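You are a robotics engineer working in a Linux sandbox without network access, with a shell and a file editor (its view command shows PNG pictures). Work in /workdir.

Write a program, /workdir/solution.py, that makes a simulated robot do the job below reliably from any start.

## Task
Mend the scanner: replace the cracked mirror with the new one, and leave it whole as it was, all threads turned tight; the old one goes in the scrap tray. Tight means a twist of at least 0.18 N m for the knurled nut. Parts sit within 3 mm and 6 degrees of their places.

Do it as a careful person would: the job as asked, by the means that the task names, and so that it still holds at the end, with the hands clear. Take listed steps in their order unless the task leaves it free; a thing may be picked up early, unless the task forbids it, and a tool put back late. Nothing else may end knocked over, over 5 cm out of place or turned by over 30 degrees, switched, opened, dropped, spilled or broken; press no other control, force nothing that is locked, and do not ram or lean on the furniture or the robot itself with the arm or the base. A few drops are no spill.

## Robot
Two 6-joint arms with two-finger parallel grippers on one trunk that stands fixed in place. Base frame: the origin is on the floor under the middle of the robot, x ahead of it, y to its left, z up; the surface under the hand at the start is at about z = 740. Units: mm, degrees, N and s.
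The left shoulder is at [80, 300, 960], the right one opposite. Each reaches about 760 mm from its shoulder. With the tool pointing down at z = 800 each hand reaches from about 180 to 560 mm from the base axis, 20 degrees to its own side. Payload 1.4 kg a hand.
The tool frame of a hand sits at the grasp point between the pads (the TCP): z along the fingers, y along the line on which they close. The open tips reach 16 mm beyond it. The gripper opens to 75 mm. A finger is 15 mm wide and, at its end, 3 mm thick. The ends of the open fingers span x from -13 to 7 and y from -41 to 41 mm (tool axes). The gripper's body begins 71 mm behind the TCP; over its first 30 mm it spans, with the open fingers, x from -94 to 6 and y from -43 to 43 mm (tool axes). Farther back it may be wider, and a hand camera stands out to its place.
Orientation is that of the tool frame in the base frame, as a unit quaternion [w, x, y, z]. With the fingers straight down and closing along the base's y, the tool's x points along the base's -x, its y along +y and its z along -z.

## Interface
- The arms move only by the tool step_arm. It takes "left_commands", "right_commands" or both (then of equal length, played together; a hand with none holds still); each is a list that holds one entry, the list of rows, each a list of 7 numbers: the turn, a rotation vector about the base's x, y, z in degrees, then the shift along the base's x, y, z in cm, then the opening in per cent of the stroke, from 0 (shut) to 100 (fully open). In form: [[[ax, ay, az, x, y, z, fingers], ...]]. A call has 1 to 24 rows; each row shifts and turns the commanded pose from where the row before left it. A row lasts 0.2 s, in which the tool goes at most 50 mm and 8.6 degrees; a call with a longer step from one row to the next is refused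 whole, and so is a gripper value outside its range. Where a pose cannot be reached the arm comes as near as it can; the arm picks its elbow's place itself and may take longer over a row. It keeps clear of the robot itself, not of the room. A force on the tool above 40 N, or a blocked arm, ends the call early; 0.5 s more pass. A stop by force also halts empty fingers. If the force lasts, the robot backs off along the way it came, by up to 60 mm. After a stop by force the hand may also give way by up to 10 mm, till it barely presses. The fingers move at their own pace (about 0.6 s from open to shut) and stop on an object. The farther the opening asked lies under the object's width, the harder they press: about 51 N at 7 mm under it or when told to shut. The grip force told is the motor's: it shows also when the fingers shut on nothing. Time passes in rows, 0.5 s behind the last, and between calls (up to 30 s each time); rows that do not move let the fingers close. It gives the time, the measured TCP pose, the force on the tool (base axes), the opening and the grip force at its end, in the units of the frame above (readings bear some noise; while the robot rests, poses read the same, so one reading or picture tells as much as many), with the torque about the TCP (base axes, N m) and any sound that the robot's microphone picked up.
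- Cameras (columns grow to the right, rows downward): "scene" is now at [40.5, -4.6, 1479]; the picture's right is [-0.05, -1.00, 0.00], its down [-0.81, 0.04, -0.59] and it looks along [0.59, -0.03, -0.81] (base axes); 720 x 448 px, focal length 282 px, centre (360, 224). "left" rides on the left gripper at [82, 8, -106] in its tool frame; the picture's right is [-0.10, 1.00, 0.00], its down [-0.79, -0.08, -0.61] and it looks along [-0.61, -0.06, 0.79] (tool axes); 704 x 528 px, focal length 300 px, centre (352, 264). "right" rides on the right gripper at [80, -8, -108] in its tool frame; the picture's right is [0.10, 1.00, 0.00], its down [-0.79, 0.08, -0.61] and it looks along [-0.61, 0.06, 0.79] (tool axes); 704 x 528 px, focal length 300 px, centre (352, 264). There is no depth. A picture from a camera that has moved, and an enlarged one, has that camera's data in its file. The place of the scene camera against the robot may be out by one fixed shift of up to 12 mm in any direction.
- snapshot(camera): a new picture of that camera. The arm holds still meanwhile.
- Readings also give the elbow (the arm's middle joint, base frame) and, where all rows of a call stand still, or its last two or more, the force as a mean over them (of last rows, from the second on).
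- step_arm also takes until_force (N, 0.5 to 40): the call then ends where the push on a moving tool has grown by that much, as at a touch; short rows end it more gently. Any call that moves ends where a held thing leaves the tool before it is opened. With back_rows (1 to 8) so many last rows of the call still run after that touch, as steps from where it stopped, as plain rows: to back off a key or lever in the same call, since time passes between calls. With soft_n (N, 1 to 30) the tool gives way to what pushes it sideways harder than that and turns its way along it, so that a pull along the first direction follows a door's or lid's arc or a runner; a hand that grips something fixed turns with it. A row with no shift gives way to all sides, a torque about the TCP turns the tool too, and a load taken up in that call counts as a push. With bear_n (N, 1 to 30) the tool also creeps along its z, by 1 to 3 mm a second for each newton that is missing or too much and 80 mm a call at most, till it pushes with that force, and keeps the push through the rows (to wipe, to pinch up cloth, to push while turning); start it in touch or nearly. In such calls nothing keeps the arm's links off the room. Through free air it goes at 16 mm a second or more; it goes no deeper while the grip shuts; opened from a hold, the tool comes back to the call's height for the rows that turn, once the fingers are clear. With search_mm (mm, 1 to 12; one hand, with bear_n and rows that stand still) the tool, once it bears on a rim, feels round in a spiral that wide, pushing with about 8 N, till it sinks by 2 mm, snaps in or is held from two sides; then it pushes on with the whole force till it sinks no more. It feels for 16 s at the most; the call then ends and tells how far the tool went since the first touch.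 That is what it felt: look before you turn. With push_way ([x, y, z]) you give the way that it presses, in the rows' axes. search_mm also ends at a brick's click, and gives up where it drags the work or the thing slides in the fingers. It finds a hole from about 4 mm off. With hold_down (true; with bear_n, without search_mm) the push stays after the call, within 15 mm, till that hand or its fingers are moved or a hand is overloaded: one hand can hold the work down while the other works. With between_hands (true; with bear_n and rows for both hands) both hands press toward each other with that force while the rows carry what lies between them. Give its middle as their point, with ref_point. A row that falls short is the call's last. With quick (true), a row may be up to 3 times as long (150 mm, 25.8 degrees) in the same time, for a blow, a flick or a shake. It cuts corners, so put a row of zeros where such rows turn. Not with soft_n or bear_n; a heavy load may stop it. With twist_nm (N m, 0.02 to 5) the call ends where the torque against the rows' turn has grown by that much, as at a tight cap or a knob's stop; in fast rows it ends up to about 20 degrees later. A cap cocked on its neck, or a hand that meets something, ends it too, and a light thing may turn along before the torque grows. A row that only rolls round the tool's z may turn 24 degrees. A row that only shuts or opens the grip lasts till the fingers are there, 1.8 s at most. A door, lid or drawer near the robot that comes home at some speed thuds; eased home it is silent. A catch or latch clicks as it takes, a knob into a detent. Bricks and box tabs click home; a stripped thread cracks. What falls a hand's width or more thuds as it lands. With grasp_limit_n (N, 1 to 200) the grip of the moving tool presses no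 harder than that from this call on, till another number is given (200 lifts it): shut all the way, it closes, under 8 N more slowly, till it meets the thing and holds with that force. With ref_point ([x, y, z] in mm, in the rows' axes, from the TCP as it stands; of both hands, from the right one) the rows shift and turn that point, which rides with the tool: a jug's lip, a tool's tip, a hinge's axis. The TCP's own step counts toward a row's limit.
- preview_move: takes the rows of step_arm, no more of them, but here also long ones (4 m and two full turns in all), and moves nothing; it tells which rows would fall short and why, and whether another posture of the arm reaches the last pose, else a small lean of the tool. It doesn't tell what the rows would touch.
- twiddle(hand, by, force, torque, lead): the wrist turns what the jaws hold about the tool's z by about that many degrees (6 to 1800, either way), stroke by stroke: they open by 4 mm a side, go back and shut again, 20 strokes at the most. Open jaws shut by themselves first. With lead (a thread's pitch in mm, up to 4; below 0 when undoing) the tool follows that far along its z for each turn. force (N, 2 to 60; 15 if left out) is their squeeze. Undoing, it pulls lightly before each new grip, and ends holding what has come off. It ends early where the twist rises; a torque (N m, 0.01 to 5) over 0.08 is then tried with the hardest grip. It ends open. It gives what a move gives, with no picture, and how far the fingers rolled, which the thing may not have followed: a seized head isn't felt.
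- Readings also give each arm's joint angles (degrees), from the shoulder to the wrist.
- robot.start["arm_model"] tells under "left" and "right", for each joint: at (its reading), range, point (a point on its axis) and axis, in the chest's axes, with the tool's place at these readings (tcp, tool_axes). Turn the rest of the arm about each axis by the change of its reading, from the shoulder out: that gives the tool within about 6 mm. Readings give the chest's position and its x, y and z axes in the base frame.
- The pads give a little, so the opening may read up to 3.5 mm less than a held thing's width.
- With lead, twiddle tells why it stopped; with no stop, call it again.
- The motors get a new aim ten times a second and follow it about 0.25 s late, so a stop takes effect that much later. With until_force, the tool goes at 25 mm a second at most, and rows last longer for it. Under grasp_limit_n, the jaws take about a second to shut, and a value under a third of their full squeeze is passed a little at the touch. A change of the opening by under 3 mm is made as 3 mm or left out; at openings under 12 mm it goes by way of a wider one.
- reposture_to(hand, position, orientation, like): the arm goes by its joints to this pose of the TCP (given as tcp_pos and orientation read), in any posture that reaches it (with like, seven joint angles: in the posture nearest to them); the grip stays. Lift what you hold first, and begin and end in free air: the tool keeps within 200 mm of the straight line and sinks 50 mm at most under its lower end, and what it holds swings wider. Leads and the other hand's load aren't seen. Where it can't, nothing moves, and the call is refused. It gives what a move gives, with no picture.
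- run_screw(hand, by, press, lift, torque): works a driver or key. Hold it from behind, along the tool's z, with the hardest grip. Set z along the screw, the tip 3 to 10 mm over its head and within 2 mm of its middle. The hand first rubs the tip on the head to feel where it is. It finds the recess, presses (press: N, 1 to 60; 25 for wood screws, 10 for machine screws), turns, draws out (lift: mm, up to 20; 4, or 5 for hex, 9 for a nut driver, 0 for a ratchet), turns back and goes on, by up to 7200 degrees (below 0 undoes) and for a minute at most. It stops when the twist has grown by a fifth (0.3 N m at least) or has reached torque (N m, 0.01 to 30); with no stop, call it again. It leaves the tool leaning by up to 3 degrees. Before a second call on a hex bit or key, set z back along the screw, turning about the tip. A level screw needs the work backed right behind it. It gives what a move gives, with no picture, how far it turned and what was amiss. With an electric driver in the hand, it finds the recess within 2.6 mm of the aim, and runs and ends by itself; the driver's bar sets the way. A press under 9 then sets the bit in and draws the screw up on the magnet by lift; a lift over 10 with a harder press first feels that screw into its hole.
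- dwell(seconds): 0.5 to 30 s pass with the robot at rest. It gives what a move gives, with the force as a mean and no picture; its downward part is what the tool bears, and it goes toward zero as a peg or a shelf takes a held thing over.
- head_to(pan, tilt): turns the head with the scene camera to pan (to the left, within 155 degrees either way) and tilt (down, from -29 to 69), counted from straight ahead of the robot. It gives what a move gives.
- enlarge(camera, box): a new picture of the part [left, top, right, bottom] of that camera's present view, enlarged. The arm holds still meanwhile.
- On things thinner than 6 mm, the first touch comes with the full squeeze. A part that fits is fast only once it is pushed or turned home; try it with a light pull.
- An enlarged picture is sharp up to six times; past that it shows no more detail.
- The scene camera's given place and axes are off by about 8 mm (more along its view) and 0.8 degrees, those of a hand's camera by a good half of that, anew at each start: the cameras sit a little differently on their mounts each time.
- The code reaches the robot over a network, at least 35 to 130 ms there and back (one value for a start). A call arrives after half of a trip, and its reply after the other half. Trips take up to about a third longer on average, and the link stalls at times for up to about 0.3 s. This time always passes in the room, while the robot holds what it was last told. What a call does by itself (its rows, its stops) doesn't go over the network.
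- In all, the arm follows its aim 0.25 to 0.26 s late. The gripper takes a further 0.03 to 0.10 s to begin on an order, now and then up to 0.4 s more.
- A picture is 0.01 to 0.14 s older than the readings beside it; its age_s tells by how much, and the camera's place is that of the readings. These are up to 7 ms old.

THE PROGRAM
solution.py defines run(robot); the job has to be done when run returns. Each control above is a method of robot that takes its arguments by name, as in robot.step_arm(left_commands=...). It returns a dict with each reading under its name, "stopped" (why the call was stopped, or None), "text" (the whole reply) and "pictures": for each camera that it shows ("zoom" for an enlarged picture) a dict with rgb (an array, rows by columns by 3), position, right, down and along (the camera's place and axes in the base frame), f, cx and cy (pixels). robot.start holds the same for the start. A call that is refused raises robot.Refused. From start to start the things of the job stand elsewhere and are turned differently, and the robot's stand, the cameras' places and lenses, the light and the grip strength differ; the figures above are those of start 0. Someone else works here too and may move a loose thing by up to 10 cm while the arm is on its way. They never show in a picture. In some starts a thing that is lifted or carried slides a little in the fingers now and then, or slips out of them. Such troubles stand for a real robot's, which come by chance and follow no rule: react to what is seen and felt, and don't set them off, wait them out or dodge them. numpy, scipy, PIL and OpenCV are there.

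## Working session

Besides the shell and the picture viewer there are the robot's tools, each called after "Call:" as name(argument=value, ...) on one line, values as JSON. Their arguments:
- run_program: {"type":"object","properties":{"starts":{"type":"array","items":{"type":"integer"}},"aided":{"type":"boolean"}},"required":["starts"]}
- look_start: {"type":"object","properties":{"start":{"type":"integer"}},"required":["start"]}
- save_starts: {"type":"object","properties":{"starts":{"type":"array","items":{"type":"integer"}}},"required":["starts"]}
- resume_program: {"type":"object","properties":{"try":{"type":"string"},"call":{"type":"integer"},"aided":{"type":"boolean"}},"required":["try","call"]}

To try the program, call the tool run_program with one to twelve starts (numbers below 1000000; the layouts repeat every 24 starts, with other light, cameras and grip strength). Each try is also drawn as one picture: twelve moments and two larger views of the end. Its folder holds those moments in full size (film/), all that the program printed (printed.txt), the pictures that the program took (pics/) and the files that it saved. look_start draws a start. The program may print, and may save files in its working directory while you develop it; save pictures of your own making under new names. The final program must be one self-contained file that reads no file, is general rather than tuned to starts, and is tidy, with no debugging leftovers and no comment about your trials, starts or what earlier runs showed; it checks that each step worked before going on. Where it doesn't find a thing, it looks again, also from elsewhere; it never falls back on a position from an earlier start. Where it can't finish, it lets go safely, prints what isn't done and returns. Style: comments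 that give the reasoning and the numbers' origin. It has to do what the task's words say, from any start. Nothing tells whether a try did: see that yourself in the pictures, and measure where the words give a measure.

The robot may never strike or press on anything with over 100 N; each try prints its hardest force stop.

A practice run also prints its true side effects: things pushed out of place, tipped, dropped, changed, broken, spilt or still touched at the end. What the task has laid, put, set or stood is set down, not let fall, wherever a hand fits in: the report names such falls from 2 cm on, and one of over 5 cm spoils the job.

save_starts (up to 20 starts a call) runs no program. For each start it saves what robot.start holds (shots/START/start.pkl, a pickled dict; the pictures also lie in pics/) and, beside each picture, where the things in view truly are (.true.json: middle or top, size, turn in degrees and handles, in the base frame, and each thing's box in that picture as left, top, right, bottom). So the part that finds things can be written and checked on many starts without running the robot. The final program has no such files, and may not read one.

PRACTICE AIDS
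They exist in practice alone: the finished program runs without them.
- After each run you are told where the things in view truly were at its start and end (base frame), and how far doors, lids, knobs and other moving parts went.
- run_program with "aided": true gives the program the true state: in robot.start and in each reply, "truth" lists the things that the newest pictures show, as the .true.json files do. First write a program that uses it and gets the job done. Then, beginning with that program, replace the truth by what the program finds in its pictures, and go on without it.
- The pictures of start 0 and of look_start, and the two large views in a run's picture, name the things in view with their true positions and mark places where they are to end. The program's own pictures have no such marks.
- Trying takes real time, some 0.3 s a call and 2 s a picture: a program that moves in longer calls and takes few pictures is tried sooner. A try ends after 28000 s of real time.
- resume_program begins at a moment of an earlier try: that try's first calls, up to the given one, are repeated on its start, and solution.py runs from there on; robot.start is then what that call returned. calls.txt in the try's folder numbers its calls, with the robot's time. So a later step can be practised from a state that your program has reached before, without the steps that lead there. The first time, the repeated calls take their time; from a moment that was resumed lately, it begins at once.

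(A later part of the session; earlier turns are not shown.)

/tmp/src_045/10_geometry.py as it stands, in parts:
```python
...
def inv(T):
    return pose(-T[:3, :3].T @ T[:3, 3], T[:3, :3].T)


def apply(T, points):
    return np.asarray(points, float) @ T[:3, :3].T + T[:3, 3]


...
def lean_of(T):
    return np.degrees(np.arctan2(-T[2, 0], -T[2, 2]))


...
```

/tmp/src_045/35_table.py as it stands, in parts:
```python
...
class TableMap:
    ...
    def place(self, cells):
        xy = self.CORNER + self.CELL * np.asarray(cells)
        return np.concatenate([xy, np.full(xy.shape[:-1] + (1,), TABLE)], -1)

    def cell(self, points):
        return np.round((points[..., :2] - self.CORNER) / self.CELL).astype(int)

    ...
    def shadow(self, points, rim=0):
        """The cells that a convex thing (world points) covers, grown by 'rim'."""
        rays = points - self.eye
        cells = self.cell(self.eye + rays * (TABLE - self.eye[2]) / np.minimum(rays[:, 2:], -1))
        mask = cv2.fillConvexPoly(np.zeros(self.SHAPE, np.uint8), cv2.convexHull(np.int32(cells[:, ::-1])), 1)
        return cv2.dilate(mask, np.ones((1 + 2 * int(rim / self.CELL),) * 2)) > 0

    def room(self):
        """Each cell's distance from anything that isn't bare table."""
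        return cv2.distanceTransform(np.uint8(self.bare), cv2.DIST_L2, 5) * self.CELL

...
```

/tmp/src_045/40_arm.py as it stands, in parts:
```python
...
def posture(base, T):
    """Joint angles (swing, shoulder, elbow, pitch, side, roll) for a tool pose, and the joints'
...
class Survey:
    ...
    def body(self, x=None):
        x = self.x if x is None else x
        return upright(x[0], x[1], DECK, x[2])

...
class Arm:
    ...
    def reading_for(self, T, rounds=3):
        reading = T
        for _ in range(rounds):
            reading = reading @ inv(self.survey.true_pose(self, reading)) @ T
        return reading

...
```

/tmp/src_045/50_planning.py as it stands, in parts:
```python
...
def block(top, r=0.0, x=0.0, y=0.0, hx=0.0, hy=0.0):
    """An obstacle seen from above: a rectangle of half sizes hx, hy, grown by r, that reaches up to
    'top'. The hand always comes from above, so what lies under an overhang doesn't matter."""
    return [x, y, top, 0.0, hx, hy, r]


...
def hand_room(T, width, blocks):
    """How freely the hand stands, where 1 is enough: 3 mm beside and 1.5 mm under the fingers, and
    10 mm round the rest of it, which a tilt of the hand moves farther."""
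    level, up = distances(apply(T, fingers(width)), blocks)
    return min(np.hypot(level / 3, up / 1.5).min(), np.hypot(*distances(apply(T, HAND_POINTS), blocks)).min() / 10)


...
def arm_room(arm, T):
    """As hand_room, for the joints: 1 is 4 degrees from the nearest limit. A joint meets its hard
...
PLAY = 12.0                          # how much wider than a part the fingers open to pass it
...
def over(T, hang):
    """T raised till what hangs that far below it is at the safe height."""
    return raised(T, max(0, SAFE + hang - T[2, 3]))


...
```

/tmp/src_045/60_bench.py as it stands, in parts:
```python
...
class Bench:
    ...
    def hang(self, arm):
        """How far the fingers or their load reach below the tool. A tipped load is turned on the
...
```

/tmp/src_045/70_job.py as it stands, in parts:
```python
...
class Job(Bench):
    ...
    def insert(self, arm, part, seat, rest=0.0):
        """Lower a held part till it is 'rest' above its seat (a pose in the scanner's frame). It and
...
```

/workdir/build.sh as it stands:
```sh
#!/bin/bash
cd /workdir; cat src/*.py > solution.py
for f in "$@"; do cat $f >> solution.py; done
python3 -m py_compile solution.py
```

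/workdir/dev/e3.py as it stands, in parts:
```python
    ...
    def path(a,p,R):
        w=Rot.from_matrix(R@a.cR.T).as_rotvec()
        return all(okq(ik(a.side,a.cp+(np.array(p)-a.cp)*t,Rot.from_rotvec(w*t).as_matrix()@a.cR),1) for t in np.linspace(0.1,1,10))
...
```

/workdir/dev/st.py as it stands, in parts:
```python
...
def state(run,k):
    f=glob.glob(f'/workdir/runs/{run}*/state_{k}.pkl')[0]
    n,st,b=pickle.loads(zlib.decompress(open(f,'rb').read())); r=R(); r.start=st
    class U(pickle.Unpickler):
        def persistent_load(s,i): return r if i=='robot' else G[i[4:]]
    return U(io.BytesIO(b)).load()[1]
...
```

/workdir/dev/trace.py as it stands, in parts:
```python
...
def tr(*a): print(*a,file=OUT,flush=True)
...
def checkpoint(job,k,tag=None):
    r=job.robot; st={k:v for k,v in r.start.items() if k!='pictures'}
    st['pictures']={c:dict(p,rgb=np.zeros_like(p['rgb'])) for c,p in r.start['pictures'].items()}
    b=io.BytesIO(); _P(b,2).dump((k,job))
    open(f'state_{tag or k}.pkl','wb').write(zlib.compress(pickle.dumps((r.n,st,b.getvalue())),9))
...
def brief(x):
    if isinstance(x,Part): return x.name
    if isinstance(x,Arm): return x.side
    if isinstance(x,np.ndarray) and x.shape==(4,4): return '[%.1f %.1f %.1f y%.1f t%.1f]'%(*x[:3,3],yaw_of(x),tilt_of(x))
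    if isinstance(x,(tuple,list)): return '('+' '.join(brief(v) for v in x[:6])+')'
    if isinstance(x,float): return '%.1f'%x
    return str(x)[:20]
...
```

```bash
cd /workdir && cat src/40_arm.py; cat src/35_table.py
```

```text
# ---------------------------------------------------------------- the arms

# Link sizes, from robot.start["arm_model"]: shoulder offset, upper arm, forearm, wrist link.
SHOULDER, UPPER, FORE, LINK = 20.0, 264.0, 252.2, 74.0
ELBOW_ZERO = 13.75                     # the elbow's reading when the arm is straight
WRIST = np.array([-44.0, 0.0, -166.3])  # where the last two axes meet, in the tool frame


def posture(base, T):
    """Joint angles (swing, shoulder, elbow, pitch, side, roll) for a tool pose, and the joints'
    points and axes. Beyond reach the elbow comes out straight."""
    wrist = apply(T, WRIST)
    swing = np.arctan2(wrist[1] - base[1], wrist[0] - base[0])
    up, out = np.array([0, 0, 1.0]), np.array([np.cos(swing), np.sin(swing), 0])
    across, z = np.array([-out[1], out[0], 0]), T[:3, 2]

    def way(angle):
        return out * np.sin(angle) + up * np.cos(angle)

    pitch = np.arctan2(z @ out, z[2]) % (2 * np.pi)
    shoulder, knuckle = base + SHOULDER * out, wrist - LINK * way(pitch)
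    span = knuckle - shoulder
    bend = np.arccos(np.clip((span @ span - UPPER ** 2 - FORE ** 2) / (2 * UPPER * FORE), -1, 1))
    rise = np.arctan2(span @ out, span[2]) - np.arctan2(FORE * np.sin(bend), UPPER + FORE * np.cos(bend))
    roll = np.arctan2(-way(pitch + np.pi / 2) @ T[:3, 1], way(pitch + np.pi / 2) @ T[:3, 0])
    angles = np.degrees([swing, rise, bend, pitch - rise - bend, np.arcsin(z @ across), roll])
    angles += [0, 0, ELBOW_ZERO, -ELBOW_ZERO, 0, 0]
    points = np.array([base, shoulder, shoulder + UPPER * way(rise), knuckle, wrist, wrist])
    return angles, points, np.array([up, across, across, across, way(pitch - np.pi / 2), z])


def joint_room(angles):
    """Degrees to the nearest joint limit (arm_model's ranges). The elbow stays 14 degrees short
    of straight, where the arm could no longer correct along its length."""
    _, rise, elbow, pitch, side, roll = angles
    return min(118 - rise, 88 + rise, elbow - ELBOW_ZERO - 14, 165 - elbow, 88 - abs(pitch),
               80 - abs(side), 118 - abs(roll))


class Survey:
    """A Kalman filter for where the hands truly are. Its state is the scanner's x, y and yaw and,
    for each arm: six joint offsets, a shift of its base and of its tool, the sag of three joints
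    with reach, and a slack (backlash) that fades as the hand travels."""
    # The task gives some millimetres and 2 to 6 degrees in all, most of which lies in the light wrist.
    ARM_SPREAD = np.r_[0.5, 1.0, 1.2, 3.5, 2.5, 1.5, [12.0] * 3, 0.5, 0.3, 1.0, 0.4, 0.4, 0.3]
    SLACK = np.r_[[0.6] * 3, [0.15] * 3]

    def __init__(self):
        spread = np.r_[self.ARM_SPREAD, self.SLACK]
        self.x = np.zeros(3 + 2 * len(spread))
        self.P = np.diag(np.r_[30, 30, 10, spread, spread] ** 2)
        self.block = {"left": np.arange(3, 24), "right": np.arange(24, 45)}
        self.seen_from = {}

    def body(self, x=None):
        x = self.x if x is None else x
        return upright(x[0], x[1], DECK, x[2])

    def loosen_body(self, mm, degrees):
        self.P[:3, :3] += np.diag([mm, mm, degrees]) ** 2

    def kept_slack(self, side, reading):
        step = gap(self.seen_from.get(side, reading), reading)
        return np.exp(-norm(step[:3]) / 120 - norm(step[3:]) / 60)

    def true_pose(self, arm, reading, x=None):
        e = (self.x if x is None else x)[self.block[arm.side]]
        _, points, axes = posture(arm.base, reading)
        offsets = e[:6].copy()
        offsets[1:4] += e[12:15] * norm((points[4] - points[1:4])[:, :2], axis=1) / (400, 250, 70)
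        turns = Rotation.from_rotvec(np.radians(axes * offsets[:, None])).as_matrix()
        T = pose(e[6:9])
        for point, R in zip(points, turns):
            T = T @ pose(point - R @ point, R)
        return moved(T @ reading @ pose(e[9:12]), e[15:] * self.kept_slack(arm.side, reading))

    def update(self, arm, reading, found):
        """Take in a fit of the body in that arm's camera."""
        slack, kept = self.block[arm.side][15:], self.kept_slack(arm.side, reading)
        self.x[slack] *= kept
        self.P[slack] *= kept
        self.P[:, slack] *= kept
        self.P[slack, slack] += self.SLACK ** 2 * max(1 - kept ** 2, 0.3)
        self.seen_from[arm.side] = reading

        def miss(x):
            seen = inv(self.true_pose(arm, reading, x) @ arm.mount) @ self.body(x)
            return gap(np.eye(4), inv(found.T) @ seen)

        noise = np.linalg.inv(found.information + 1e-4 * np.eye(6)) * 2 + np.diag([0.1] * 3 + [0.08] * 3) ** 2
        x, H = self.x.copy(), np.zeros((6, len(self.x)))
        for _ in range(2):
            here = miss(x)
            for i in np.r_[0:3, self.block[arm.side]]:
                H[:, i] = (miss(x + 0.01 * np.eye(len(x))[i]) - here) / 0.01
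            innovation = -here - H @ (self.x - x)
            S = H @ self.P @ H.T + noise
            # Far beyond chance: the scanner has been moved, or the joints' offsets were too sure.
            if innovation @ np.linalg.solve(S, innovation) > 25:
                self.loosen_body(norm(innovation[:3]) + 1, norm(innovation[3:]) + 0.5)
                joints = self.block[arm.side][:6]
                self.P[joints, joints] += (self.ARM_SPREAD[:6] / 5) ** 2
                S = H @ self.P @ H.T + noise
            gain = self.P @ H.T @ np.linalg.inv(S)
            x = self.x + gain @ innovation
        self.x, self.P = x, self.P - gain @ S @ gain.T


class Arm:
    """One arm, moved by true poses of its tool."""

    def __init__(self, robot, side, survey):
        self.robot, self.side, self.survey = robot, side, survey
        self.sign = 1 if side == "left" else -1
        shoulder = robot.start["arm_model"][side]["point"]
        self.base = np.array(robot.start["chest position"]) + [shoulder[0][0], shoulder[0][1], shoulder[1][2]]
        # The camera's nominal place in the tool frame (task description) and its turn as first told.
        self.take(robot.start)
        told = Picture(robot.start["pictures"][side]).told
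        self.nominal = pose((80, 8 * self.sign, -108), (inv(self.reading) @ told)[:3, :3])
        self.mount, self.calibrated, self.views = self.nominal, False, 0
        self.opening = self.width
        self.aim = self.reading   # the commanded pose, which the robot doesn't tell; None when lost track of
        self.margin = 0.0         # degrees of the joints' ranges that are given up after falling short
        self.at_rest = True

    def take(self, reply):
        w, x, y, z = reply[self.side + "_orientation"]
        self.reading = pose(reply[self.side + "_tcp_pos"], Rotation.from_quat([x, y, z, w]).as_matrix())
        self.width = reply[self.side + "_gripper_width"]
        self.force = np.array(reply.get(self.side + "_mean force", reply[self.side + "_wrist_force"]))
        self.torque = np.array(reply[self.side + "_ft_torque"])
        self.reply = reply
        return reply

    @property
    def tool(self):
        return self.survey.true_pose(self, self.reading)

    def reading_for(self, T, rounds=3):
        reading = T
        for _ in range(rounds):
            reading = reading @ inv(self.survey.true_pose(self, reading)) @ T
        return reading

    def play(self, steps, openings=None, **options):
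        """Send steps (shift, turn) of the commanded pose, 24 a call; stop with the first call that stops."""
        openings = [self.opening] * len(steps) if openings is None else openings
        rows = [[*map(float, step[3:]), *map(float, step[:3] / 10), float(np.clip(mm / 0.75, 0, 100))]
                for step, mm in zip(steps, openings)]
        self.opening, self.at_rest = openings[-1], False
        options = {name: value for name, value in options.items() if value is not None}
        for i in range(0, len(rows), 24):
            reply = self.take(self.robot.step_arm(**{self.side + "_commands": [rows[i:i + 24]]}, **options))
            stopped = reply["stopped"] or "out of reach" in reply["text"]
            if "out of reach" in reply["text"]:
                self.margin = min(self.margin + 2, 6)
            lost = stopped or self.aim is None or "bear_n" in options
            self.aim = None if lost else reduce(moved, steps[i:i + 24], self.aim)
            if stopped:
                return False
        return True

    def lagging(self):
        """The pose from which to count the next steps. Counting from the reading makes up for what
        friction leaves; but only so far, lest the command runs away from a hand that is held up."""
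        lead = np.zeros(6) if self.aim is None else gap(self.reading, self.aim)
        excess = [v * max(0, 1 - most / max(norm(v), 1e-9)) for v, most in ((lead[:3], 9), (lead[3:], 3))]
        return moved(self.reading, np.concatenate(excess))

    def steps_along(self, poses, mm=30, degrees=7):
        """Steps from the present reading through true poses, none longer than mm or degrees."""
        steps, here, last = [], self.tool, self.lagging()
        for goal in poses:
            way = gap(here, goal)
            n = int(np.ceil(max(norm(way[:3]) / mm, norm(way[3:]) / degrees, 1e-6)))
            for k in range(1, n + 1):
                reading = self.reading_for(moved(here, way * k / n))
                steps.append(gap(last, reading))
                last = reading
            here = goal
        if len(steps) > 2:   # ease in and out, or the soft arm swings
            steps = [steps[0] / 3, steps[0] * 2 / 3, *steps[1:-1], steps[-1] * 2 / 3, steps[-1] / 3]
        return steps

    def move(self, *poses, mm=30, degrees=7, **options):
        done = self.play(self.steps_along(poses, mm, degrees), **options)
        if done and self.aim is None:   # in free air the tool rests within 3.5 mm of its command
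            self.aim = self.reading
        return done

    def settle(self, T, within, tries=3):
        """Friction leaves the tool a millimetre or two off its command: correct that by the readings."""
        for _ in range(tries):
            miss = gap(self.tool, T)
            if norm(miss[:2]) < within and abs(miss[2]) < 1.5 * within and norm(miss[3:]) < within:
                return
            self.play([step * 0.4 for step in self.steps_along([T], 15, 5) for _ in range(2)] + [np.zeros(6)])
        if norm(gap(self.tool, T)[:3]) > 4:
            self.margin = min(self.margin + 2, 6)
            raise Trouble(f"the {self.side} hand falls short of its place")

    def rest(self):
        """A stretched arm swings on by some millimetres after a move, which its motors don't show."""
        if not self.at_rest:
            self.take(self.robot.dwell(seconds=0.5))
        self.at_rest = True

    def grip(self, mm):
        self.play([np.zeros(6)] * 3, [mm] * 3)

    def sink(self, mm, push):
        """Go down by about this much, or a few millimetres more, but only till the load bears with
        that push. Free of it, the tool creeps 1.5 mm a call for each newton. Tells if it got that far."""
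        floor = self.tool[2, 3] - mm
        while True:
            z = self.tool[2, 3]
            rows = int(np.clip((z - floor) / 2, 0, 7))
            self.play([np.r_[0, 0, -1.2, 0, 0, 0]] * rows + [np.zeros(6)] * 6, bear_n=push, push_way=[0, 0, -1])
            if z - self.tool[2, 3] < 0.6 * push + 1.2 * rows or self.tool[2, 3] < floor - 6:
                return self.tool[2, 3] < floor + 2

    def feel_in(self):
        """Feel round on a rim till the load drops into its hole."""
        self.play([np.zeros(6)] * 2, bear_n=6, push_way=[0, 0, -1], search_mm=3)

    @property
    def camera(self):
        return self.tool @ self.mount

    def picture(self, points=None, span=130):
        """A hand picture, enlarged round these points (tool frame) if given. Its camera's pose is
        also the freshest and finest reading of the tool."""
        self.rest()
        if points is None:
            picture = Picture(self.robot.snapshot(camera=self.side)["pictures"][self.side])
        else:
            picture = enlarged(self.robot, self.side, apply(inv(self.mount), points), span)
        self.reading = picture.told @ inv(self.nominal)
        return picture

    def calibrate(self):
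        """Find how the camera truly sits on its mount, from the outline of the open fingers."""
        picture = self.picture(box((8, -30), (-50, 50), (22, -30)))
        found = search(picture, lambda T: finger_edges(picture, T, self.width), inv(self.nominal),
                       [4] * 3 + [0.3] * 3, 12, lifts=range(-12, 13, 2))
        if found.share > 0.7:
            self.mount, self.calibrated = inv(found.T), True
        return self.calibrated


def enlarged(robot, camera, points, span=130, rim=12):
    """The part of a camera's view that holds these points (camera frame), at least 'span' mm wide."""
    lens = robot.start["pictures"][camera]
    size = np.array(lens["rgb"].shape[1::-1])
    pixels = lens["f"] * points[:, :2] / np.maximum(points[:, 2:], 20) + [lens["cx"], lens["cy"]]
    low, high = np.clip(pixels.min(0) - rim, 0, size), np.clip(pixels.max(0) + rim, 0, size)
    least = lens["f"] * span / max(points[:, 2].mean(), 20) / size[0]
    half = size / 2 * np.clip(max(*(high - low) / size, least), 0.25, 1)
    middle = np.clip((low + high) / 2, half, size - half)
    corners = [int(round(v)) for v in np.r_[middle - half, middle + half]]
    return Picture(robot.enlarge(camera=camera, box=corners)["pictures"]["zoom"])


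# ---------------------------------------------------------------- the table seen from above

class TableMap:
    """A picture laid flat on the table, in cells of 3 mm. A thing covers its own foot in it and the
    part of the table that it hides."""
    CELL, CORNER, SHAPE = 3.0, np.array([120.0, -900.0]), (280, 600)   # all that the arms reach in front

    def __init__(self, picture, camera):
        self.eye = camera[:3, 3]
        points = apply(inv(camera), self.place(np.indices(self.SHAPE).transpose(1, 2, 0)))
        pixels = picture.project(points)
        self.seen = picture.inside(pixels, 1) & (points[..., 2] > 30)
        red, green, blue = np.log(picture.colours(pixels) + 4).transpose(2, 0, 1)
        # Log ratios don't change with brightness, and a colour cast only shifts them, so they are
        # counted from the table's own. Its mottling and shadows spread them by 0.15 and 0.03.
        teal = self.seen & (red - green < -0.18) & (abs(blue - green) < 0.25)
        warm, cool, light = (v - (np.median(v[teal]) if teal.any() else 0) for v in (red - green, blue - green, green))
        self.bare = self.seen & (abs(warm) < 0.22) & (abs(cool) < 0.1) & (abs(light) < 0.9)
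        # Each limit lies about halfway between the table's colour and that of body, tray or new mirror.
        self.hues = {"yellow": cool < -0.7, "red": warm > 1.1, "blue": (warm < -0.33) & (cool > 0.03)}

    def place(self, cells):
        xy = self.CORNER + self.CELL * np.asarray(cells)
        return np.concatenate([xy, np.full(xy.shape[:-1] + (1,), TABLE)], -1)

    def cell(self, points):
        return np.round((points[..., :2] - self.CORNER) / self.CELL).astype(int)

    def patches(self, hue, height):
        """Where things of that hue and mean height may stand, the largest first. A patch with no
        bare table round it is a drawing on the leaflet or belongs to the next table."""
        count, labels, stats, middles = cv2.connectedComponentsWithStats(np.uint8(self.hues[hue] & self.seen))
        found = []
        for i in 1 + np.argsort(-stats[1:, cv2.CC_STAT_AREA])[:12]:
            round_it = (cv2.dilate(np.uint8(labels == i), np.ones((13, 13))) > 0) & (labels != i)
            if stats[i, cv2.CC_STAT_AREA] >= 6 and self.bare[round_it].mean() > 0.15:
                p = self.place(middles[i, ::-1])
                found.append(p[:2] + (self.eye - p)[:2] * height / (self.eye[2] - TABLE))
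        return found[:3]

    def shadow(self, points, rim=0):
        """The cells that a convex thing (world points) covers, grown by 'rim'."""
        rays = points - self.eye
        cells = self.cell(self.eye + rays * (TABLE - self.eye[2]) / np.minimum(rays[:, 2:], -1))
        mask = cv2.fillConvexPoly(np.zeros(self.SHAPE, np.uint8), cv2.convexHull(np.int32(cells[:, ::-1])), 1)
        return cv2.dilate(mask, np.ones((1 + 2 * int(rim / self.CELL),) * 2)) > 0

    def room(self):
        """Each cell's distance from anything that isn't bare table."""
        return cv2.distanceTransform(np.uint8(self.bare), cv2.DIST_L2, 5) * self.CELL

    def strangers(self, known):
        """Blocks round whatever else stands on the table, such as the leaflet. Each is as high as
        the far end of its shadow allows. 'known' marks the cells of the job's own things."""
        table = self.shadow(self.place(np.argwhere(self.room() > 20)))
        things = cv2.morphologyEx(np.uint8(table & self.seen & ~self.bare & ~known), cv2.MORPH_OPEN, np.ones((5, 5)))
        blocks = []
        for contour in cv2.findContours(things, cv2.RETR_EXTERNAL, cv2.CHAIN_APPROX_SIMPLE)[0]:
            corners = self.place(cv2.approxPolyDP(cv2.convexHull(contour), 1.5, True)[:, 0, ::-1])
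            away = norm((corners - self.eye)[:, :2], axis=1)
            top = min(TABLE + (self.eye[2] - TABLE) * (1 - away.min() / away.max()), 940)
            for a, b in zip(corners, np.roll(corners, 1, 0)):
                blocks.append([*(a + b)[:2] / 2, top, np.arctan2(*(b - a)[1::-1]), norm(b - a) / 2, 0, 3])
        return np.reshape(blocks, (-1, 7))
```

```bash
cd /workdir && cat > dev/fitslog.py <<'EOF'

# ======== DEV: log why fits() fails
_fits=Job.fits
def fits(self,arm,part,T,least):
    out=_fits(self,arm,part,T,least)
    if least<0.5:
        G,blocks=T@inv(part.T),self.blocks(floor=apply(T,part.points)[:,2].min()-2)
        rooms=[hand_room(G,part.width+PLAY,blocks[i:i+1]) for i in range(len(blocks))]; i=int(np.argmin(rooms))
        tr('   FITS',out,'G',brief(G),'lean %.1f'%lean_of(G),'arm %.2f rising %.2f hand %.2f'%(arm_room(arm,G),arm_room(arm,over(G,self.hang(arm))),rooms[i]),'block',i,len(blocks),blocks[i],'margin',arm.margin,'ang',posture(arm.base,arm.reading_for(G))[0],'offs',self.survey.x[self.survey.block[arm.side][:6]])
        if not out and not LAST.get('nofit'): LAST['nofit']=1; checkpoint(self,LAST.get('k',0),'nofit')
    return out
Job.fits=fits
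_go=Job.go
def go(self,arm,*poses,**o):
    a=arm.tool
    try: return _go(self,arm,*poses,**o)
    except Trouble:
        tr('   GO stopped from',brief(a),'to',brief(poses[-1]),'at',brief(arm.tool)); checkpoint(self,LAST.get('k',0),'go%d'%self.robot.n); raise
Job.go=go
MAXEX=14
EOF
./build.sh dev/trace.py dev/fitslog.py
```

```text
(no output)
```

Call:
run_program(starts=[146,134,135])

```text
start 146: the program ran to its end; ended at 1591 s after 902 calls; force stops 0; side effects: none; picture: runs/046_start146/film.png
truly, at the start (base frame, mm): scanner body middle [450.0, -145.0, 800.0], turned -102.0 degrees; mirror middle [603.0, -217.0, 764.0], turned 120.0 degrees; light shield middle [450.0, -145.0, 795.0], turned -102.0 degrees; scanner window middle [450.0, -145.0, 812.0], turned -102.0 degrees; laser head middle [450.0, -145.0, 854.0], turned -102.0 degrees; knurled nut middle [461.0, -94.0, 854.0], turned -102.0 degrees; knurled nut middle [439.0, -196.0, 854.0], turned -102.0 degrees; cracked mirror middle [450.0, -145.0, 810.0], turned -102.0 degrees; scan scrap top [499.0, 52.0, 744.0], turned -57.0 degrees; scrap tray middle [499.0, 52.0, 755.0], turned -57.0 degrees
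truly, at the end (base frame, mm): scanner body middle [449.0, -143.0, 800.0], turned -102.0 degrees; mirror middle [449.0, -143.0, 810.0], turned -102.0 degrees; light shield middle [449.0, -144.0, 795.0], turned -102.0 degrees; scanner window middle [449.0, -143.0, 812.0], turned -103.0 degrees; laser head middle [449.0, -143.0, 854.0], turned -102.0 degrees; knurled nut middle [460.0, -92.0, 854.0], turned -63.0 degrees; knurled nut middle [438.0, -194.0, 854.0], turned -63.0 degrees; cracked mirror middle [499.0, 58.0, 768.0], turned -38.0 degrees; scan scrap top [499.0, 53.0, 744.0], turned -58.0 degrees
A nut is tight: the twist read 0.37 N m.
While trying to put a nut on and turn it tight: the hand has no room to fit the nut.
While trying to put a nut on and turn it tight: the hand has no room to fit the nut.
A nut is tight: the twist read 0.44 N m.
The scanner is mended.
calls 902 t 1590.8

start 134: the program ran to its end; ended at 1494 s after 831 calls; force stops 0; side effects: none; picture: runs/046_start134/film.png
truly, at the start (base frame, mm): scanner body middle [446.0, -252.0, 800.0], turned -82.0 degrees; mirror middle [598.0, -288.0, 764.0], turned -109.0 degrees; light shield middle [446.0, -252.0, 795.0], turned -82.0 degrees; scanner window middle [446.0, -252.0, 812.0], turned -82.0 degrees; laser head middle [445.0, -252.0, 854.0], turned -82.0 degrees; knurled nut middle [438.0, -201.0, 854.0], turned -82.0 degrees; knurled nut middle [453.0, -304.0, 854.0], turned -82.0 degrees; cracked mirror middle [446.0, -252.0, 810.0], turned -82.0 degrees; scan scrap top [362.0, -64.0, 744.0], turned 157.0 degrees; scrap tray middle [362.0, -64.0, 755.0], turned 157.0 degrees
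truly, at the end (base frame, mm): scanner body middle [446.0, -252.0, 800.0], turned -82.0 degrees; mirror middle [446.0, -252.0, 810.0], turned -82.0 degrees; light shield middle [446.0, -251.0, 795.0], turned -82.0 degrees; scanner window middle [446.0, -252.0, 812.0], turned -80.0 degrees; laser head middle [446.0, -253.0, 854.0], turned -82.0 degrees; knurled nut middle [439.0, -201.0, 854.0], turned -40.0 degrees; knurled nut middle [453.0, -304.0, 854.0], turned -45.0 degrees; cracked mirror middle [363.0, -62.0, 768.0], turned 157.0 degrees; scan scrap top [362.0, -63.0, 744.0], turned 157.0 degrees
While trying to fit the new mirror: the new mirror has been moved.
A nut is tight: the twist read 0.36 N m.
A nut is tight: the twist read 0.36 N m.
The scanner is mended.
calls 831 t 1493.8

start 135: the program ran to its end; ended at 1599 s after 856 calls; force stops 0; side effects: none; picture: runs/046_start135/film.png
truly, at the start (base frame, mm): scanner body middle [477.0, -151.0, 800.0], turned -146.0 degrees; mirror middle [434.0, -335.0, 764.0], turned 20.0 degrees; light shield middle [477.0, -151.0, 795.0], turned -146.0 degrees; scanner window middle [477.0, -151.0, 812.0], turned -146.0 degrees; laser head middle [477.0, -151.0, 854.0], turned -146.0 degrees; knurled nut middle [520.0, -122.0, 854.0], turned -146.0 degrees; knurled nut middle [433.0, -180.0, 854.0], turned -146.0 degrees; scan scrap top [527.0, 54.0, 744.0], turned -84.0 degrees; scrap tray middle [527.0, 54.0, 755.0], turned -84.0 degrees
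truly, at the end (base frame, mm): scanner body middle [477.0, -151.0, 800.0], turned -148.0 degrees; mirror middle [477.0, -151.0, 810.0], turned -149.0 degrees; light shield middle [476.0, -151.0, 795.0], turned -147.0 degrees; scanner window middle [476.0, -151.0, 812.0], turned -148.0 degrees; laser head middle [476.0, -151.0, 854.0], turned -148.0 degrees; knurled nut middle [521.0, -124.0, 854.0], turned -53.0 degrees; knurled nut middle [432.0, -178.0, 854.0], turned -114.0 degrees; cracked mirror middle [533.0, 59.0, 768.0], turned 6.0 degrees; scan scrap top [527.0, 54.0, 744.0], turned -84.0 degrees
A nut is tight: the twist read 0.40 N m.
A nut is tight: the twist read 0.38 N m.
The scanner is mended.
calls 856 t 1598.8
```

```bash
cd /workdir && grep -n "FITS\|=== step\|TROUBLE" runs/046_start146/trace.txt | cut -c1-300
```

```text
1:=== step 0 find the things call 0 t 0
29:=== step 1 take a nut off call 38 t 81.9
103:   FITS True G [342.9 -96.0 757.6 y70.0 t164.3] lean 15.7 arm 6.01 rising 6.47 hand 1.66 block 34 48 [ 437.8 -139.6  846.     1.4    0.     0.    29.7] margin 0.0 ang [ 35.7  30.5 120.1  13.    7.4 -34.3] offs [-0.  -0.2  0.2  3.2  1.4  1. ]
110:=== step 2 take a nut off call 141 t 301.0
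184:   FITS True G [431.2 -265.5 757.9 y-50.0 t164.4] lean 15.6 arm 8.55 rising 8.25 hand 1.95 block 36 48 [ 437.9 -138.7  846.     1.4   52.     0.    11.7] margin 0.0 ang [  6.   35.1 111.6  21.1 -14.5  53.7] offs [-0.   0.1  0.   2.8  1.5  1.2]
191:=== step 3 take the laser head off call 241 t 511.1
211:   FITS True G [445.1 -389.1 764.1 y-10.1 t163.9] lean 16.1 arm 7.64 rising 8.50 hand 6.35 block 0 45 [   0.     0.   737.9    0.     0.     0.  5000. ] margin 0.0 ang [-13.1  36.1 108.4  15.9  -0.8  -4.3] offs [-0.   0.   0.1  2.8  1.4  1.3]
218:=== step 4 take the window off call 274 t 557.3
238:   FITS True G [357.1 -4.8 782.2 y60.0 t164.9] lean 15.1 arm 5.70 rising 6.59 hand 5.91 block 30 48 [448.  -88.1 838.    1.4   0.    0.    5. ] margin 0.0 ang [ 45.2  38.6  98.5  24.7   2.  -15.7] offs [-0.  -0.1  0.1  2.9  1.4  1.2]
245:=== step 5 take the light shield off call 310 t 605.5
265:   FITS True G [357.3 -313.3 762.0 y-30.0 t169.6] lean 10.4 arm 4.08 rising 4.95 hand 4.97 block 0 48 [   0.     0.   738.1    0.     0.     0.  5000. ] margin 0.0 ang [ -3.5  24.9 128.6  14.   -6.1  24.7] offs [-0.  -0.2  0.2  2.9  1.3  1.3]
272:=== step 6 see which way the mirror faces call 345 t 655.1
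277:=== step 7 put the cracked mirror in the scrap tray call 350 t 662.6
297:   FITS True G [359.9 128.9 760.8 y89.4 t160.8] lean 19.2 arm 7.52 rising 2.79 hand 2.37 block 39 47 [359.6  -0.  792.6   1.8   0.    0.   28. ] margin 0.0 ang [ 54.6  60.5  62.8  36.9   9.  -34.8] offs [-0.  -0.3  0.2  2.8  1.3  1.3]
321:   FITS True G [482.3 57.2 764.3 y42.8 t155.5] lean 24.5 arm 8.52 rising 2.91 hand 1.50 block 39 47 [359.6  -0.  792.6   1.8   0.    0.   28. ] margin 0.0 ang [40.4 61.3 61.7 29.  -0.7 -3.6] offs [-0.  -0.3  0.2  2.8  1.3  1.3]
327:=== step 8 fit the new mirror call 411 t 750.9
344:   FITS True G [352.8 -481.2 762.3 y9.7 t158.8] lean 21.2 arm 4.49 rising 5.25 hand 5.00 block 0 47 [   0.    0.  738.    0.    0.    0. 5000.] margin 0.0 ang [-34.4  27.2 125.5   8.1  13.  -43.5] offs [-0.  -0.3  0.2  2.8  1.3  1.3]
368:   FITS True G [435.5 -144.6 807.9 y67.2 t170.6] lean 9.4 arm 10.65 rising 6.16 hand 0.48 block 27 47 [ 437.6 -139.4  790.7    1.4    0.     0.    32.6] margin 0.0 ang [ 24.   37.8  92.8  39.4   5.6 -44.3] offs [-0.  -0.3  0.2  2.9  1.3  1.3]
374:   FITS True G [435.4 -144.5 807.9 y67.0 t170.5] lean 9.5 arm 10.62 rising 6.21 hand 0.49 block 27 47 [ 437.5 -139.3  790.7    1.4    0.     0.    32.6] margin 0.0 ang [ 24.   37.8  92.9  39.3   5.6 -44.1] offs [-0.  -0.3  0.2  2.8  1.3  1.3]
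384:=== step 9 fit the light shield call 481 t 854.1
403:   FITS True G [435.3 -143.4 807.8 y58.9 t170.2] lean 9.8 arm 9.86 rising 6.56 hand 0.44 block 27 48 [ 437.7 -139.4  790.7    1.4    0.     0.    32.6] margin 0.0 ang [ 23.8  37.6  93.2  37.9   4.8 -36.2] offs [-0.  -0.3  0.2  2.9  1.2  1.3]
409:   FITS True G [435.1 -143.3 807.7 y58.9 t170.1] lean 9.9 arm 9.85 rising 6.60 hand 0.37 block 27 48 [ 437.5 -139.4  790.7    1.4    0.     0.    32.6] margin 0.0 ang [ 23.9  37.5  93.4  37.7   4.9 -36.2] offs [-0.  -0.3  0.2  2.9  1.2  1.3]
419:=== step 10 fit the window call 518 t 908.2
438:   FITS True G [433.9 -142.5 825.7 y38.9 t165.2] lean 14.8 arm 7.99 rising 7.80 hand 3.07 block 32 48 [447.6 -88.5 860.    1.4   0.    0.    3. ] margin 0.0 ang [ 23.   31.6  98.9  31.8   2.7 -16.9] offs [-0.  -0.3  0.3  2.8  1.2  1.4]
444:   FITS True G [434.0 -142.5 825.7 y38.9 t165.2] lean 14.8 arm 7.98 rising 7.90 hand 3.06 block 32 48 [447.6 -88.5 860.    1.4   0.    0.    3. ] margin 0.0 ang [ 23.   31.6  98.9  31.7   2.6 -16.9] offs [-0.  -0.3  0.3  2.8  1.2  1.4]
458:=== step 11 fit the laser head call 562 t 982.1
477:   FITS True G [433.3 -141.0 864.5 y17.7 t163.8] lean 16.2 arm 7.29 rising 7.92 hand 6.58 block 35 45 [ 437.6 -139.5  838.     1.4    0.     0.    28. ] margin 0.0 ang [23.3 26.9 96.8 36.6 -2.5  3.9] offs [-0.  -0.3  0.4  2.8  1.2  1.4]
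483:   FITS True G [433.2 -140.9 864.5 y17.8 t163.8] lean 16.2 arm 7.29 rising 7.91 hand 6.56 block 35 45 [ 437.5 -139.5  838.     1.4    0.     0.    28. ] margin 0.0 ang [23.4 26.9 96.9 36.5 -2.5  3.9] offs [-0.  -0.3  0.4  2.8  1.2  1.4]
493:=== step 12 put a nut on and turn it tight call 601 t 1032.0
512:   FITS True G [425.9 -194.8 862.5 y68.9 t164.3] lean 15.7 arm 10.21 rising 8.37 hand 1.26 block 0 48 [   0.     0.   843.9    0.     0.     0.  5000. ] margin 0.0 ang [ 15.8  24.  101.2  41.6  11.2 -53.7] offs [-0.  -0.2  0.3  2.8  1.2  1.4]
518:   FITS True G [426.0 -194.4 862.2 y68.9 t164.4] lean 15.6 arm 10.21 rising 8.39 hand 1.05 block 0 48 [   0.     0.   843.9    0.     0.     0.  5000. ] margin 0.0 ang [ 16.   24.  101.3  41.5  11.  -53.6] offs [-0.  -0.2  0.3  2.8  1.2  1.4]
584:=== step 13 put a nut on and turn it tight call 713 t 1251.5
603:   FITS False G [442.4 -86.0 862.9 y-21.0 t164.9] lean 15.1 arm 7.90 rising 6.72 hand 0.21 block 35 48 [ 438.2 -139.3  846.     1.4   26.     0.    21. ] margin 0.0 ang [ 29.6  36.4  81.7  48.7 -12.8  48.3] offs [-0.  -0.2  0.1  2.8  1.2  1.3]
604:!!! TROUBLE the hand has no room to fit the nut
611:   FITS True G [370.8 -18.6 756.4 y42.1 t164.5] lean 15.5 arm 4.95 rising 5.69 hand 1.20 block 0 48 [   0.    0.  738.    0.    0.    0. 5000.] margin 0.0 ang [ 42.4  41.7 100.2  19.1  -1.3  -1. ] offs [-0.  -0.2  0.1  2.8  1.2  1.3]
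617:=== step 13 put a nut on and turn it tight call 749 t 1305.9
636:   FITS False G [443.0 -87.4 862.7 y-11.0 t164.5] lean 15.5 arm 7.76 rising 7.55 hand 0.00 block 35 48 [ 438.3 -139.3  846.     1.4   26.     0.    21. ] margin 0.0 ang [ 29.3  35.3  83.7  45.4 -10.9  38. ] offs [-0.  -0.1  0.1  2.8  1.2  1.3]
637:!!! TROUBLE the hand has no room to fit the nut
644:   FITS True G [371.5 -18.2 756.3 y42.1 t164.0] lean 16.0 arm 4.96 rising 5.70 hand 1.13 block 0 48 [   0.    0.  738.    0.    0.    0. 5000.] margin 0.0 ang [ 42.4  41.5 100.6  18.4  -1.1  -1.1] offs [-0.  -0.1  0.1  2.8  1.2  1.3]
650:=== step 13 put a nut on and turn it tight call 780 t 1352.0
669:   FITS True G [442.8 -87.2 863.3 y-11.0 t164.4] lean 15.6 arm 7.76 rising 7.43 hand 0.50 block 35 48 [ 438.3 -139.3  846.     1.4   26.     0.    21. ] margin 0.0 ang [ 29.5  35.5  83.2  45.9 -11.4  38.1] offs [-0.  -0.1  0.1  2.8  1.2  1.3]
675:   FITS True G [443.0 -87.2 863.2 y-11.0 t164.4] lean 15.6 arm 7.77 rising 7.40 hand 0.45 block 35 48 [ 438.3 -139.3  846.     1.4   26.     0.    21. ] margin 0.0 ang [ 29.5  35.6  83.1  46.  -11.4  38.1] offs [-0.  -0.1  0.1  2.8  1.2  1.3]
```

```bash
cd /workdir && ls runs/045_start134/pics | sed -n '40,70p' | tr '\n' ' '; echo; grep -n "FITS\|=== step\|TROUBLE\|> pick\|> set_down\|< plan" runs/046_start134/trace.txt | cut -c1-170 | head -30; awk 'NR>=96 && NR<=127' runs/045_start134/calls.txt | tr '\n' ';'
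```

```text
049_zoom.png 053_zoom.json 053_zoom.png 062_zoom.json 062_zoom.png 063_zoom.json 063_zoom.png 080_zoom.json 080_zoom.png 081_zoom.json 081_zoom.png 097_zoom.json 097_zoom.png 098_zoom.json 098_zoom.png 113_zoom.json 113_zoom.png 114_zoom.json 114_zoom.png 128_zoom.json 128_zoom.png 129_zoom.json 129_zoom.png 135_zoom.json 135_zoom.png 138_zoom.json 138_zoom.png 142_zoom.json 142_zoom.png 148_zoom.json 148_zoom.png 
1:=== step 0 find the things call 0 t 0
29:=== step 1 take a nut off call 37 t 77.8
87:< plan nut None range(0, 360, 10)  = (right 15 270 [330.0 -180.0 740.0 y90.0 t0.0] True) 
88:> pick right nut 15 270 call 111 t 259.2
99:> set_down right nut [330.0 -180.0 740.0 y90.0 t0.0] False call 126 t 277.2
103:   FITS True G [325.3 -180.0 760.7 y-0.0 t164.4] lean 15.6 arm 1.72 rising 2.77 hand 2.21 block 34 48 [ 445.8 -248.1  846.     1.7    0.     0.    29.7] margin 0.0 an
110:=== step 2 take a nut off call 139 t 295.4
168:< plan nut None range(0, 360, 10)  = (right 15 270 [450.0 -390.0 740.0 y80.0 t0.0] True) 
169:> pick right nut 15 270 call 208 t 463.7
180:> set_down right nut [450.0 -390.0 740.0 y80.0 t0.0] False call 223 t 480.9
184:   FITS True G [445.6 -389.2 759.2 y-10.0 t163.8] lean 16.2 arm 7.65 rising 8.44 hand 1.98 block 36 48 [ 445.4 -248.5  846.     1.7   52.     0.    11.7] margin 0.0 a
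191:=== step 3 take the laser head off call 236 t 499.3
195:< plan laser head None range(0, 360, 10)  = (right 15 270 [330.0 -420.0 740.0 y70.0 t0.0] True) 
196:> pick right laser head 15 270 call 240 t 505.3
207:> set_down right laser head [330.0 -420.0 740.0 y70.0 t0.0] False call 261 t 529.2
211:   FITS True G [327.3 -418.9 765.5 y-19.9 t164.0] lean 16.0 arm 1.98 rising 3.08 hand 7.32 block 0 45 [   0.     0.   737.9    0.     0.     0.  5000. ] margin 0.0 an
218:=== step 4 take the window off call 274 t 548.0
222:< plan window None range(0, 360, 10)  = (right 15 220 [330.0 -270.0 740.0 y-170.0 t0.0] True) 
223:> pick right window 15 220 call 278 t 554.2
234:> set_down right window [330.0 -270.0 740.0 y-170.0 t0.0] False call 295 t 575.4
238:   FITS True G [327.4 -273.2 783.6 y50.0 t165.2] lean 14.8 arm 3.39 rising 4.53 hand 4.43 block 41 48 [ 445.7 -248.1  834.     1.7    0.     0.    15. ] margin 0.0 an
245:=== step 5 take the light shield off call 308 t 596.5
249:< plan light shield None range(0, 360, 10)  = (right 10 200 [450.0 -480.0 740.0 y-160.0 t0.0] True) 
250:> pick right light shield 10 200 call 312 t 602.3
261:> set_down right light shield [450.0 -480.0 740.0 y-160.0 t0.0] False call 333 t 628.8
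265:   FITS True G [448.6 -481.1 762.4 y40.0 t169.9] lean 10.1 arm 11.79 rising 5.09 hand 5.30 block 0 48 [   0.     0.   738.1    0.     0.     0.  5000. ] margin 0.0 an
272:=== step 6 see which way the mirror faces call 346 t 650.9
277:=== step 7 put the cracked mirror in the scrap tray call 351 t 657.8
281:< plan cracked mirror [362.4 -56.7 743.1 y157.2 t0.0] range(0, 360, 10)  = (right 10 170 [362.4 -56.7 743.1 y157.2 t0.0] True) 
282:> pick right cracked mirror 10 170 call 354 t 661.0
96 203.1 s step_arm;97 207.5 s step_arm;98 211.9 s step_arm;99 213.1 s step_arm;100 217.5 s step_arm;101 222.4 s step_arm;102 223.5 s dwell;103 223.6 s enlarge;104 223.8 s enlarge;105 225.6 s step_arm;106 226.4 s step_arm;107 230.4 s step_arm;108 231.5 s dwell;109 231.5 s enlarge;110 234.7 s step_arm;111 235.8 s dwell;112 235.8 s enlarge;113 236.8 s step_arm;114 237.8 s dwell;115 237.9 s enlarge;116 239.6 s step_arm;117 240.4 s step_arm;118 241.7 s step_arm;119 243.3 s step_arm;120 244.4 s dwell;121 244.4 s enlarge;122 246.3 s step_arm;123 247.4 s dwell;124 247.5 s enlarge;125 248.5 s step_arm;126 250.3 s step_arm;127 251.4 s dwell;
```

```bash
cd /workdir && cat dev/st.py; cat > /tmp/edge.py <<'EOF'
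import sys,glob; sys.path.insert(0,'dev')
from st import *
import numpy as np, cv2
tiles=[]
for run in sorted(glob.glob('runs/040_start*'))+['runs/046_start134','runs/046_start146','runs/046_start135']:
    try: k,job=state(run.split('/')[1],8)
    except Exception as e: print(run,e); continue
    m=job.map
    table=m.shadow(m.place(np.argwhere(m.room()>20)))
    edge=cv2.distanceTransform(np.uint8(table),cv2.DIST_L2,5)*3+20
    b=job.survey.body()[:3,3]
    print(run[-3:], 'body',b[:2].round(),'edge',int(edge[tuple(m.cell(b))]),[ (p.name[:4],int(edge[tuple(m.cell(p.T[:3,3]))])) for p in job.nuts+[job.head,job.window,job.shield]])
    im=np.zeros(m.SHAPE+(3,),np.uint8); im[m.seen]=60; im[table]=(90,90,0); im[m.bare]=(160,160,0)
    for p in job.parts:
        c=m.cell(job.place(p)[:3,3]); cv2.circle(im,(int(c[1]),int(c[0])),int(p.radius/3),(0,0,255),1)
    for a in job.arms:
        c=m.cell(a.base)
        for r in (290,430): cv2.circle(im,(int(c[1]),int(c[0])),r//3,(255,255,255),1)
    tiles.append(im[::-1,::-1][40:,80:560])
tiles=tiles[:15]
cv2.imwrite('/tmp/a.png',np.vstack([np.hstack(tiles[i:i+3]) for i in range(0,15,3)]))
EOF
python3 /tmp/edge.py
```

```text
"""load a checkpoint offline: job=state('019_start28',17)"""
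import sys,os,glob,base64,pickle,zlib,io
import numpy as np
os.chdir('/tmp')
G={'__name__':'solution'}
src=''.join(open(f).read() for f in sorted(glob.glob('/workdir/src/*.py')))
exec(compile(src,'solution','exec'),G)
class R: 
    Refused=Exception
def state(run,k):
    f=glob.glob(f'/workdir/runs/{run}*/state_{k}.pkl')[0]
    n,st,b=pickle.loads(zlib.decompress(open(f,'rb').read())); r=R(); r.start=st
    class U(pickle.Unpickler):
        def persistent_load(s,i): return r if i=='robot' else G[i[4:]]
    return U(io.BytesIO(b)).load()[1]
np.set_printoptions(precision=1,suppress=True,linewidth=200)
runs/046_start134 cannot unpack non-iterable Job object
runs/046_start146 cannot unpack non-iterable Job object
runs/046_start135 cannot unpack non-iterable Job objectTraceback (most recent call last):
  File "/tmp/edge.py", line 21, in <module>
    cv2.imwrite('/tmp/a.png',np.vstack([np.hstack(tiles[i:i+3]) for i in range(0,15,3)]))
                                        ~~~~~~~~~^^^^^^^^^^^^^^
    return _nx.concatenate(arrs, 1, dtype=dtype, casting=casting)
           ~~~~~~~~~~~~~~~^^^^^^^^^^^^^^^^^^^^^^^^^^^^^^^^^^^^^^^
ValueError: need at least one array to concatenate
```

```bash
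cd /workdir && sed -i "s#glob.glob('runs/040_start\*')#[r[9:] for r in glob.glob('/workdir/runs/040_start*')]#; s#k,job=state#job=state#" /tmp/edge.py && python3 /tmp/edge.py
```

```text
120 body [ 499. -281.] edge 188 [('nut', 111), ('nut', 155), ('lase', 95), ('wind', 65), ('ligh', 65)]
121 body [ 493. -234.] edge 228 [('nut', 158), ('nut', 215), ('lase', 95), ('wind', 110), ('ligh', 86)]
122 body [ 438. -141.] edge 137 [('nut', 44), ('nut', 131), ('lase', 158), ('wind', 62), ('ligh', 53)]
123 body [ 529. -272.] edge 224 [('nut', 164), ('nut', 143), ('lase', 93), ('wind', 86), ('ligh', 74)]
124 body [449. -62.] edge 254 [('nut', 149), ('nut', 239), ('lase', 164), ('wind', 119), ('ligh', 89)]
125 body [505.  35.] edge 176 [('nut', 131), ('nut', 47), ('lase', 104), ('wind', 138), ('ligh', 56)]
126 body [ 463. -393.] edge 248 [('nut', 266), ('nut', 116), ('lase', 104), ('wind', 131), ('ligh', 83)]
127 body [484. -73.] edge 227 [('nut', 104), ('nut', 104), ('lase', 101), ('wind', 59), ('ligh', 74)]
128 body [ 461. -102.] edge 254 [('nut', 137), ('nut', 239), ('lase', 104), ('wind', 62), ('ligh', 109)]
129 body [ 387. -201.] edge 209 [('nut', 123), ('nut', 257), ('lase', 152), ('wind', 155), ('ligh', 257)]
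130 body [ 379. -111.] edge 116 [('nut', 83), ('nut', 128), ('lase', 218), ('wind', 83), ('ligh', 113)]
131 body [ 502. -283.] edge 290 [('nut', 254), ('nut', 224), ('lase', 194), ('wind', 149), ('ligh', 134)]
134 body [ 446. -248.] edge 233 [('nut', 119), ('nut', 233), ('lase', 113), ('wind', 116), ('ligh', 233)]
146 body [ 438. -139.] edge 137 [('nut', 44), ('nut', 134), ('lase', 146), ('wind', 59), ('ligh', 56)]
135 body [ 486. -149.] edge 215 [('nut', 131), ('nut', 104), ('lase', 161), ('wind', 59), ('ligh', 74)]
```

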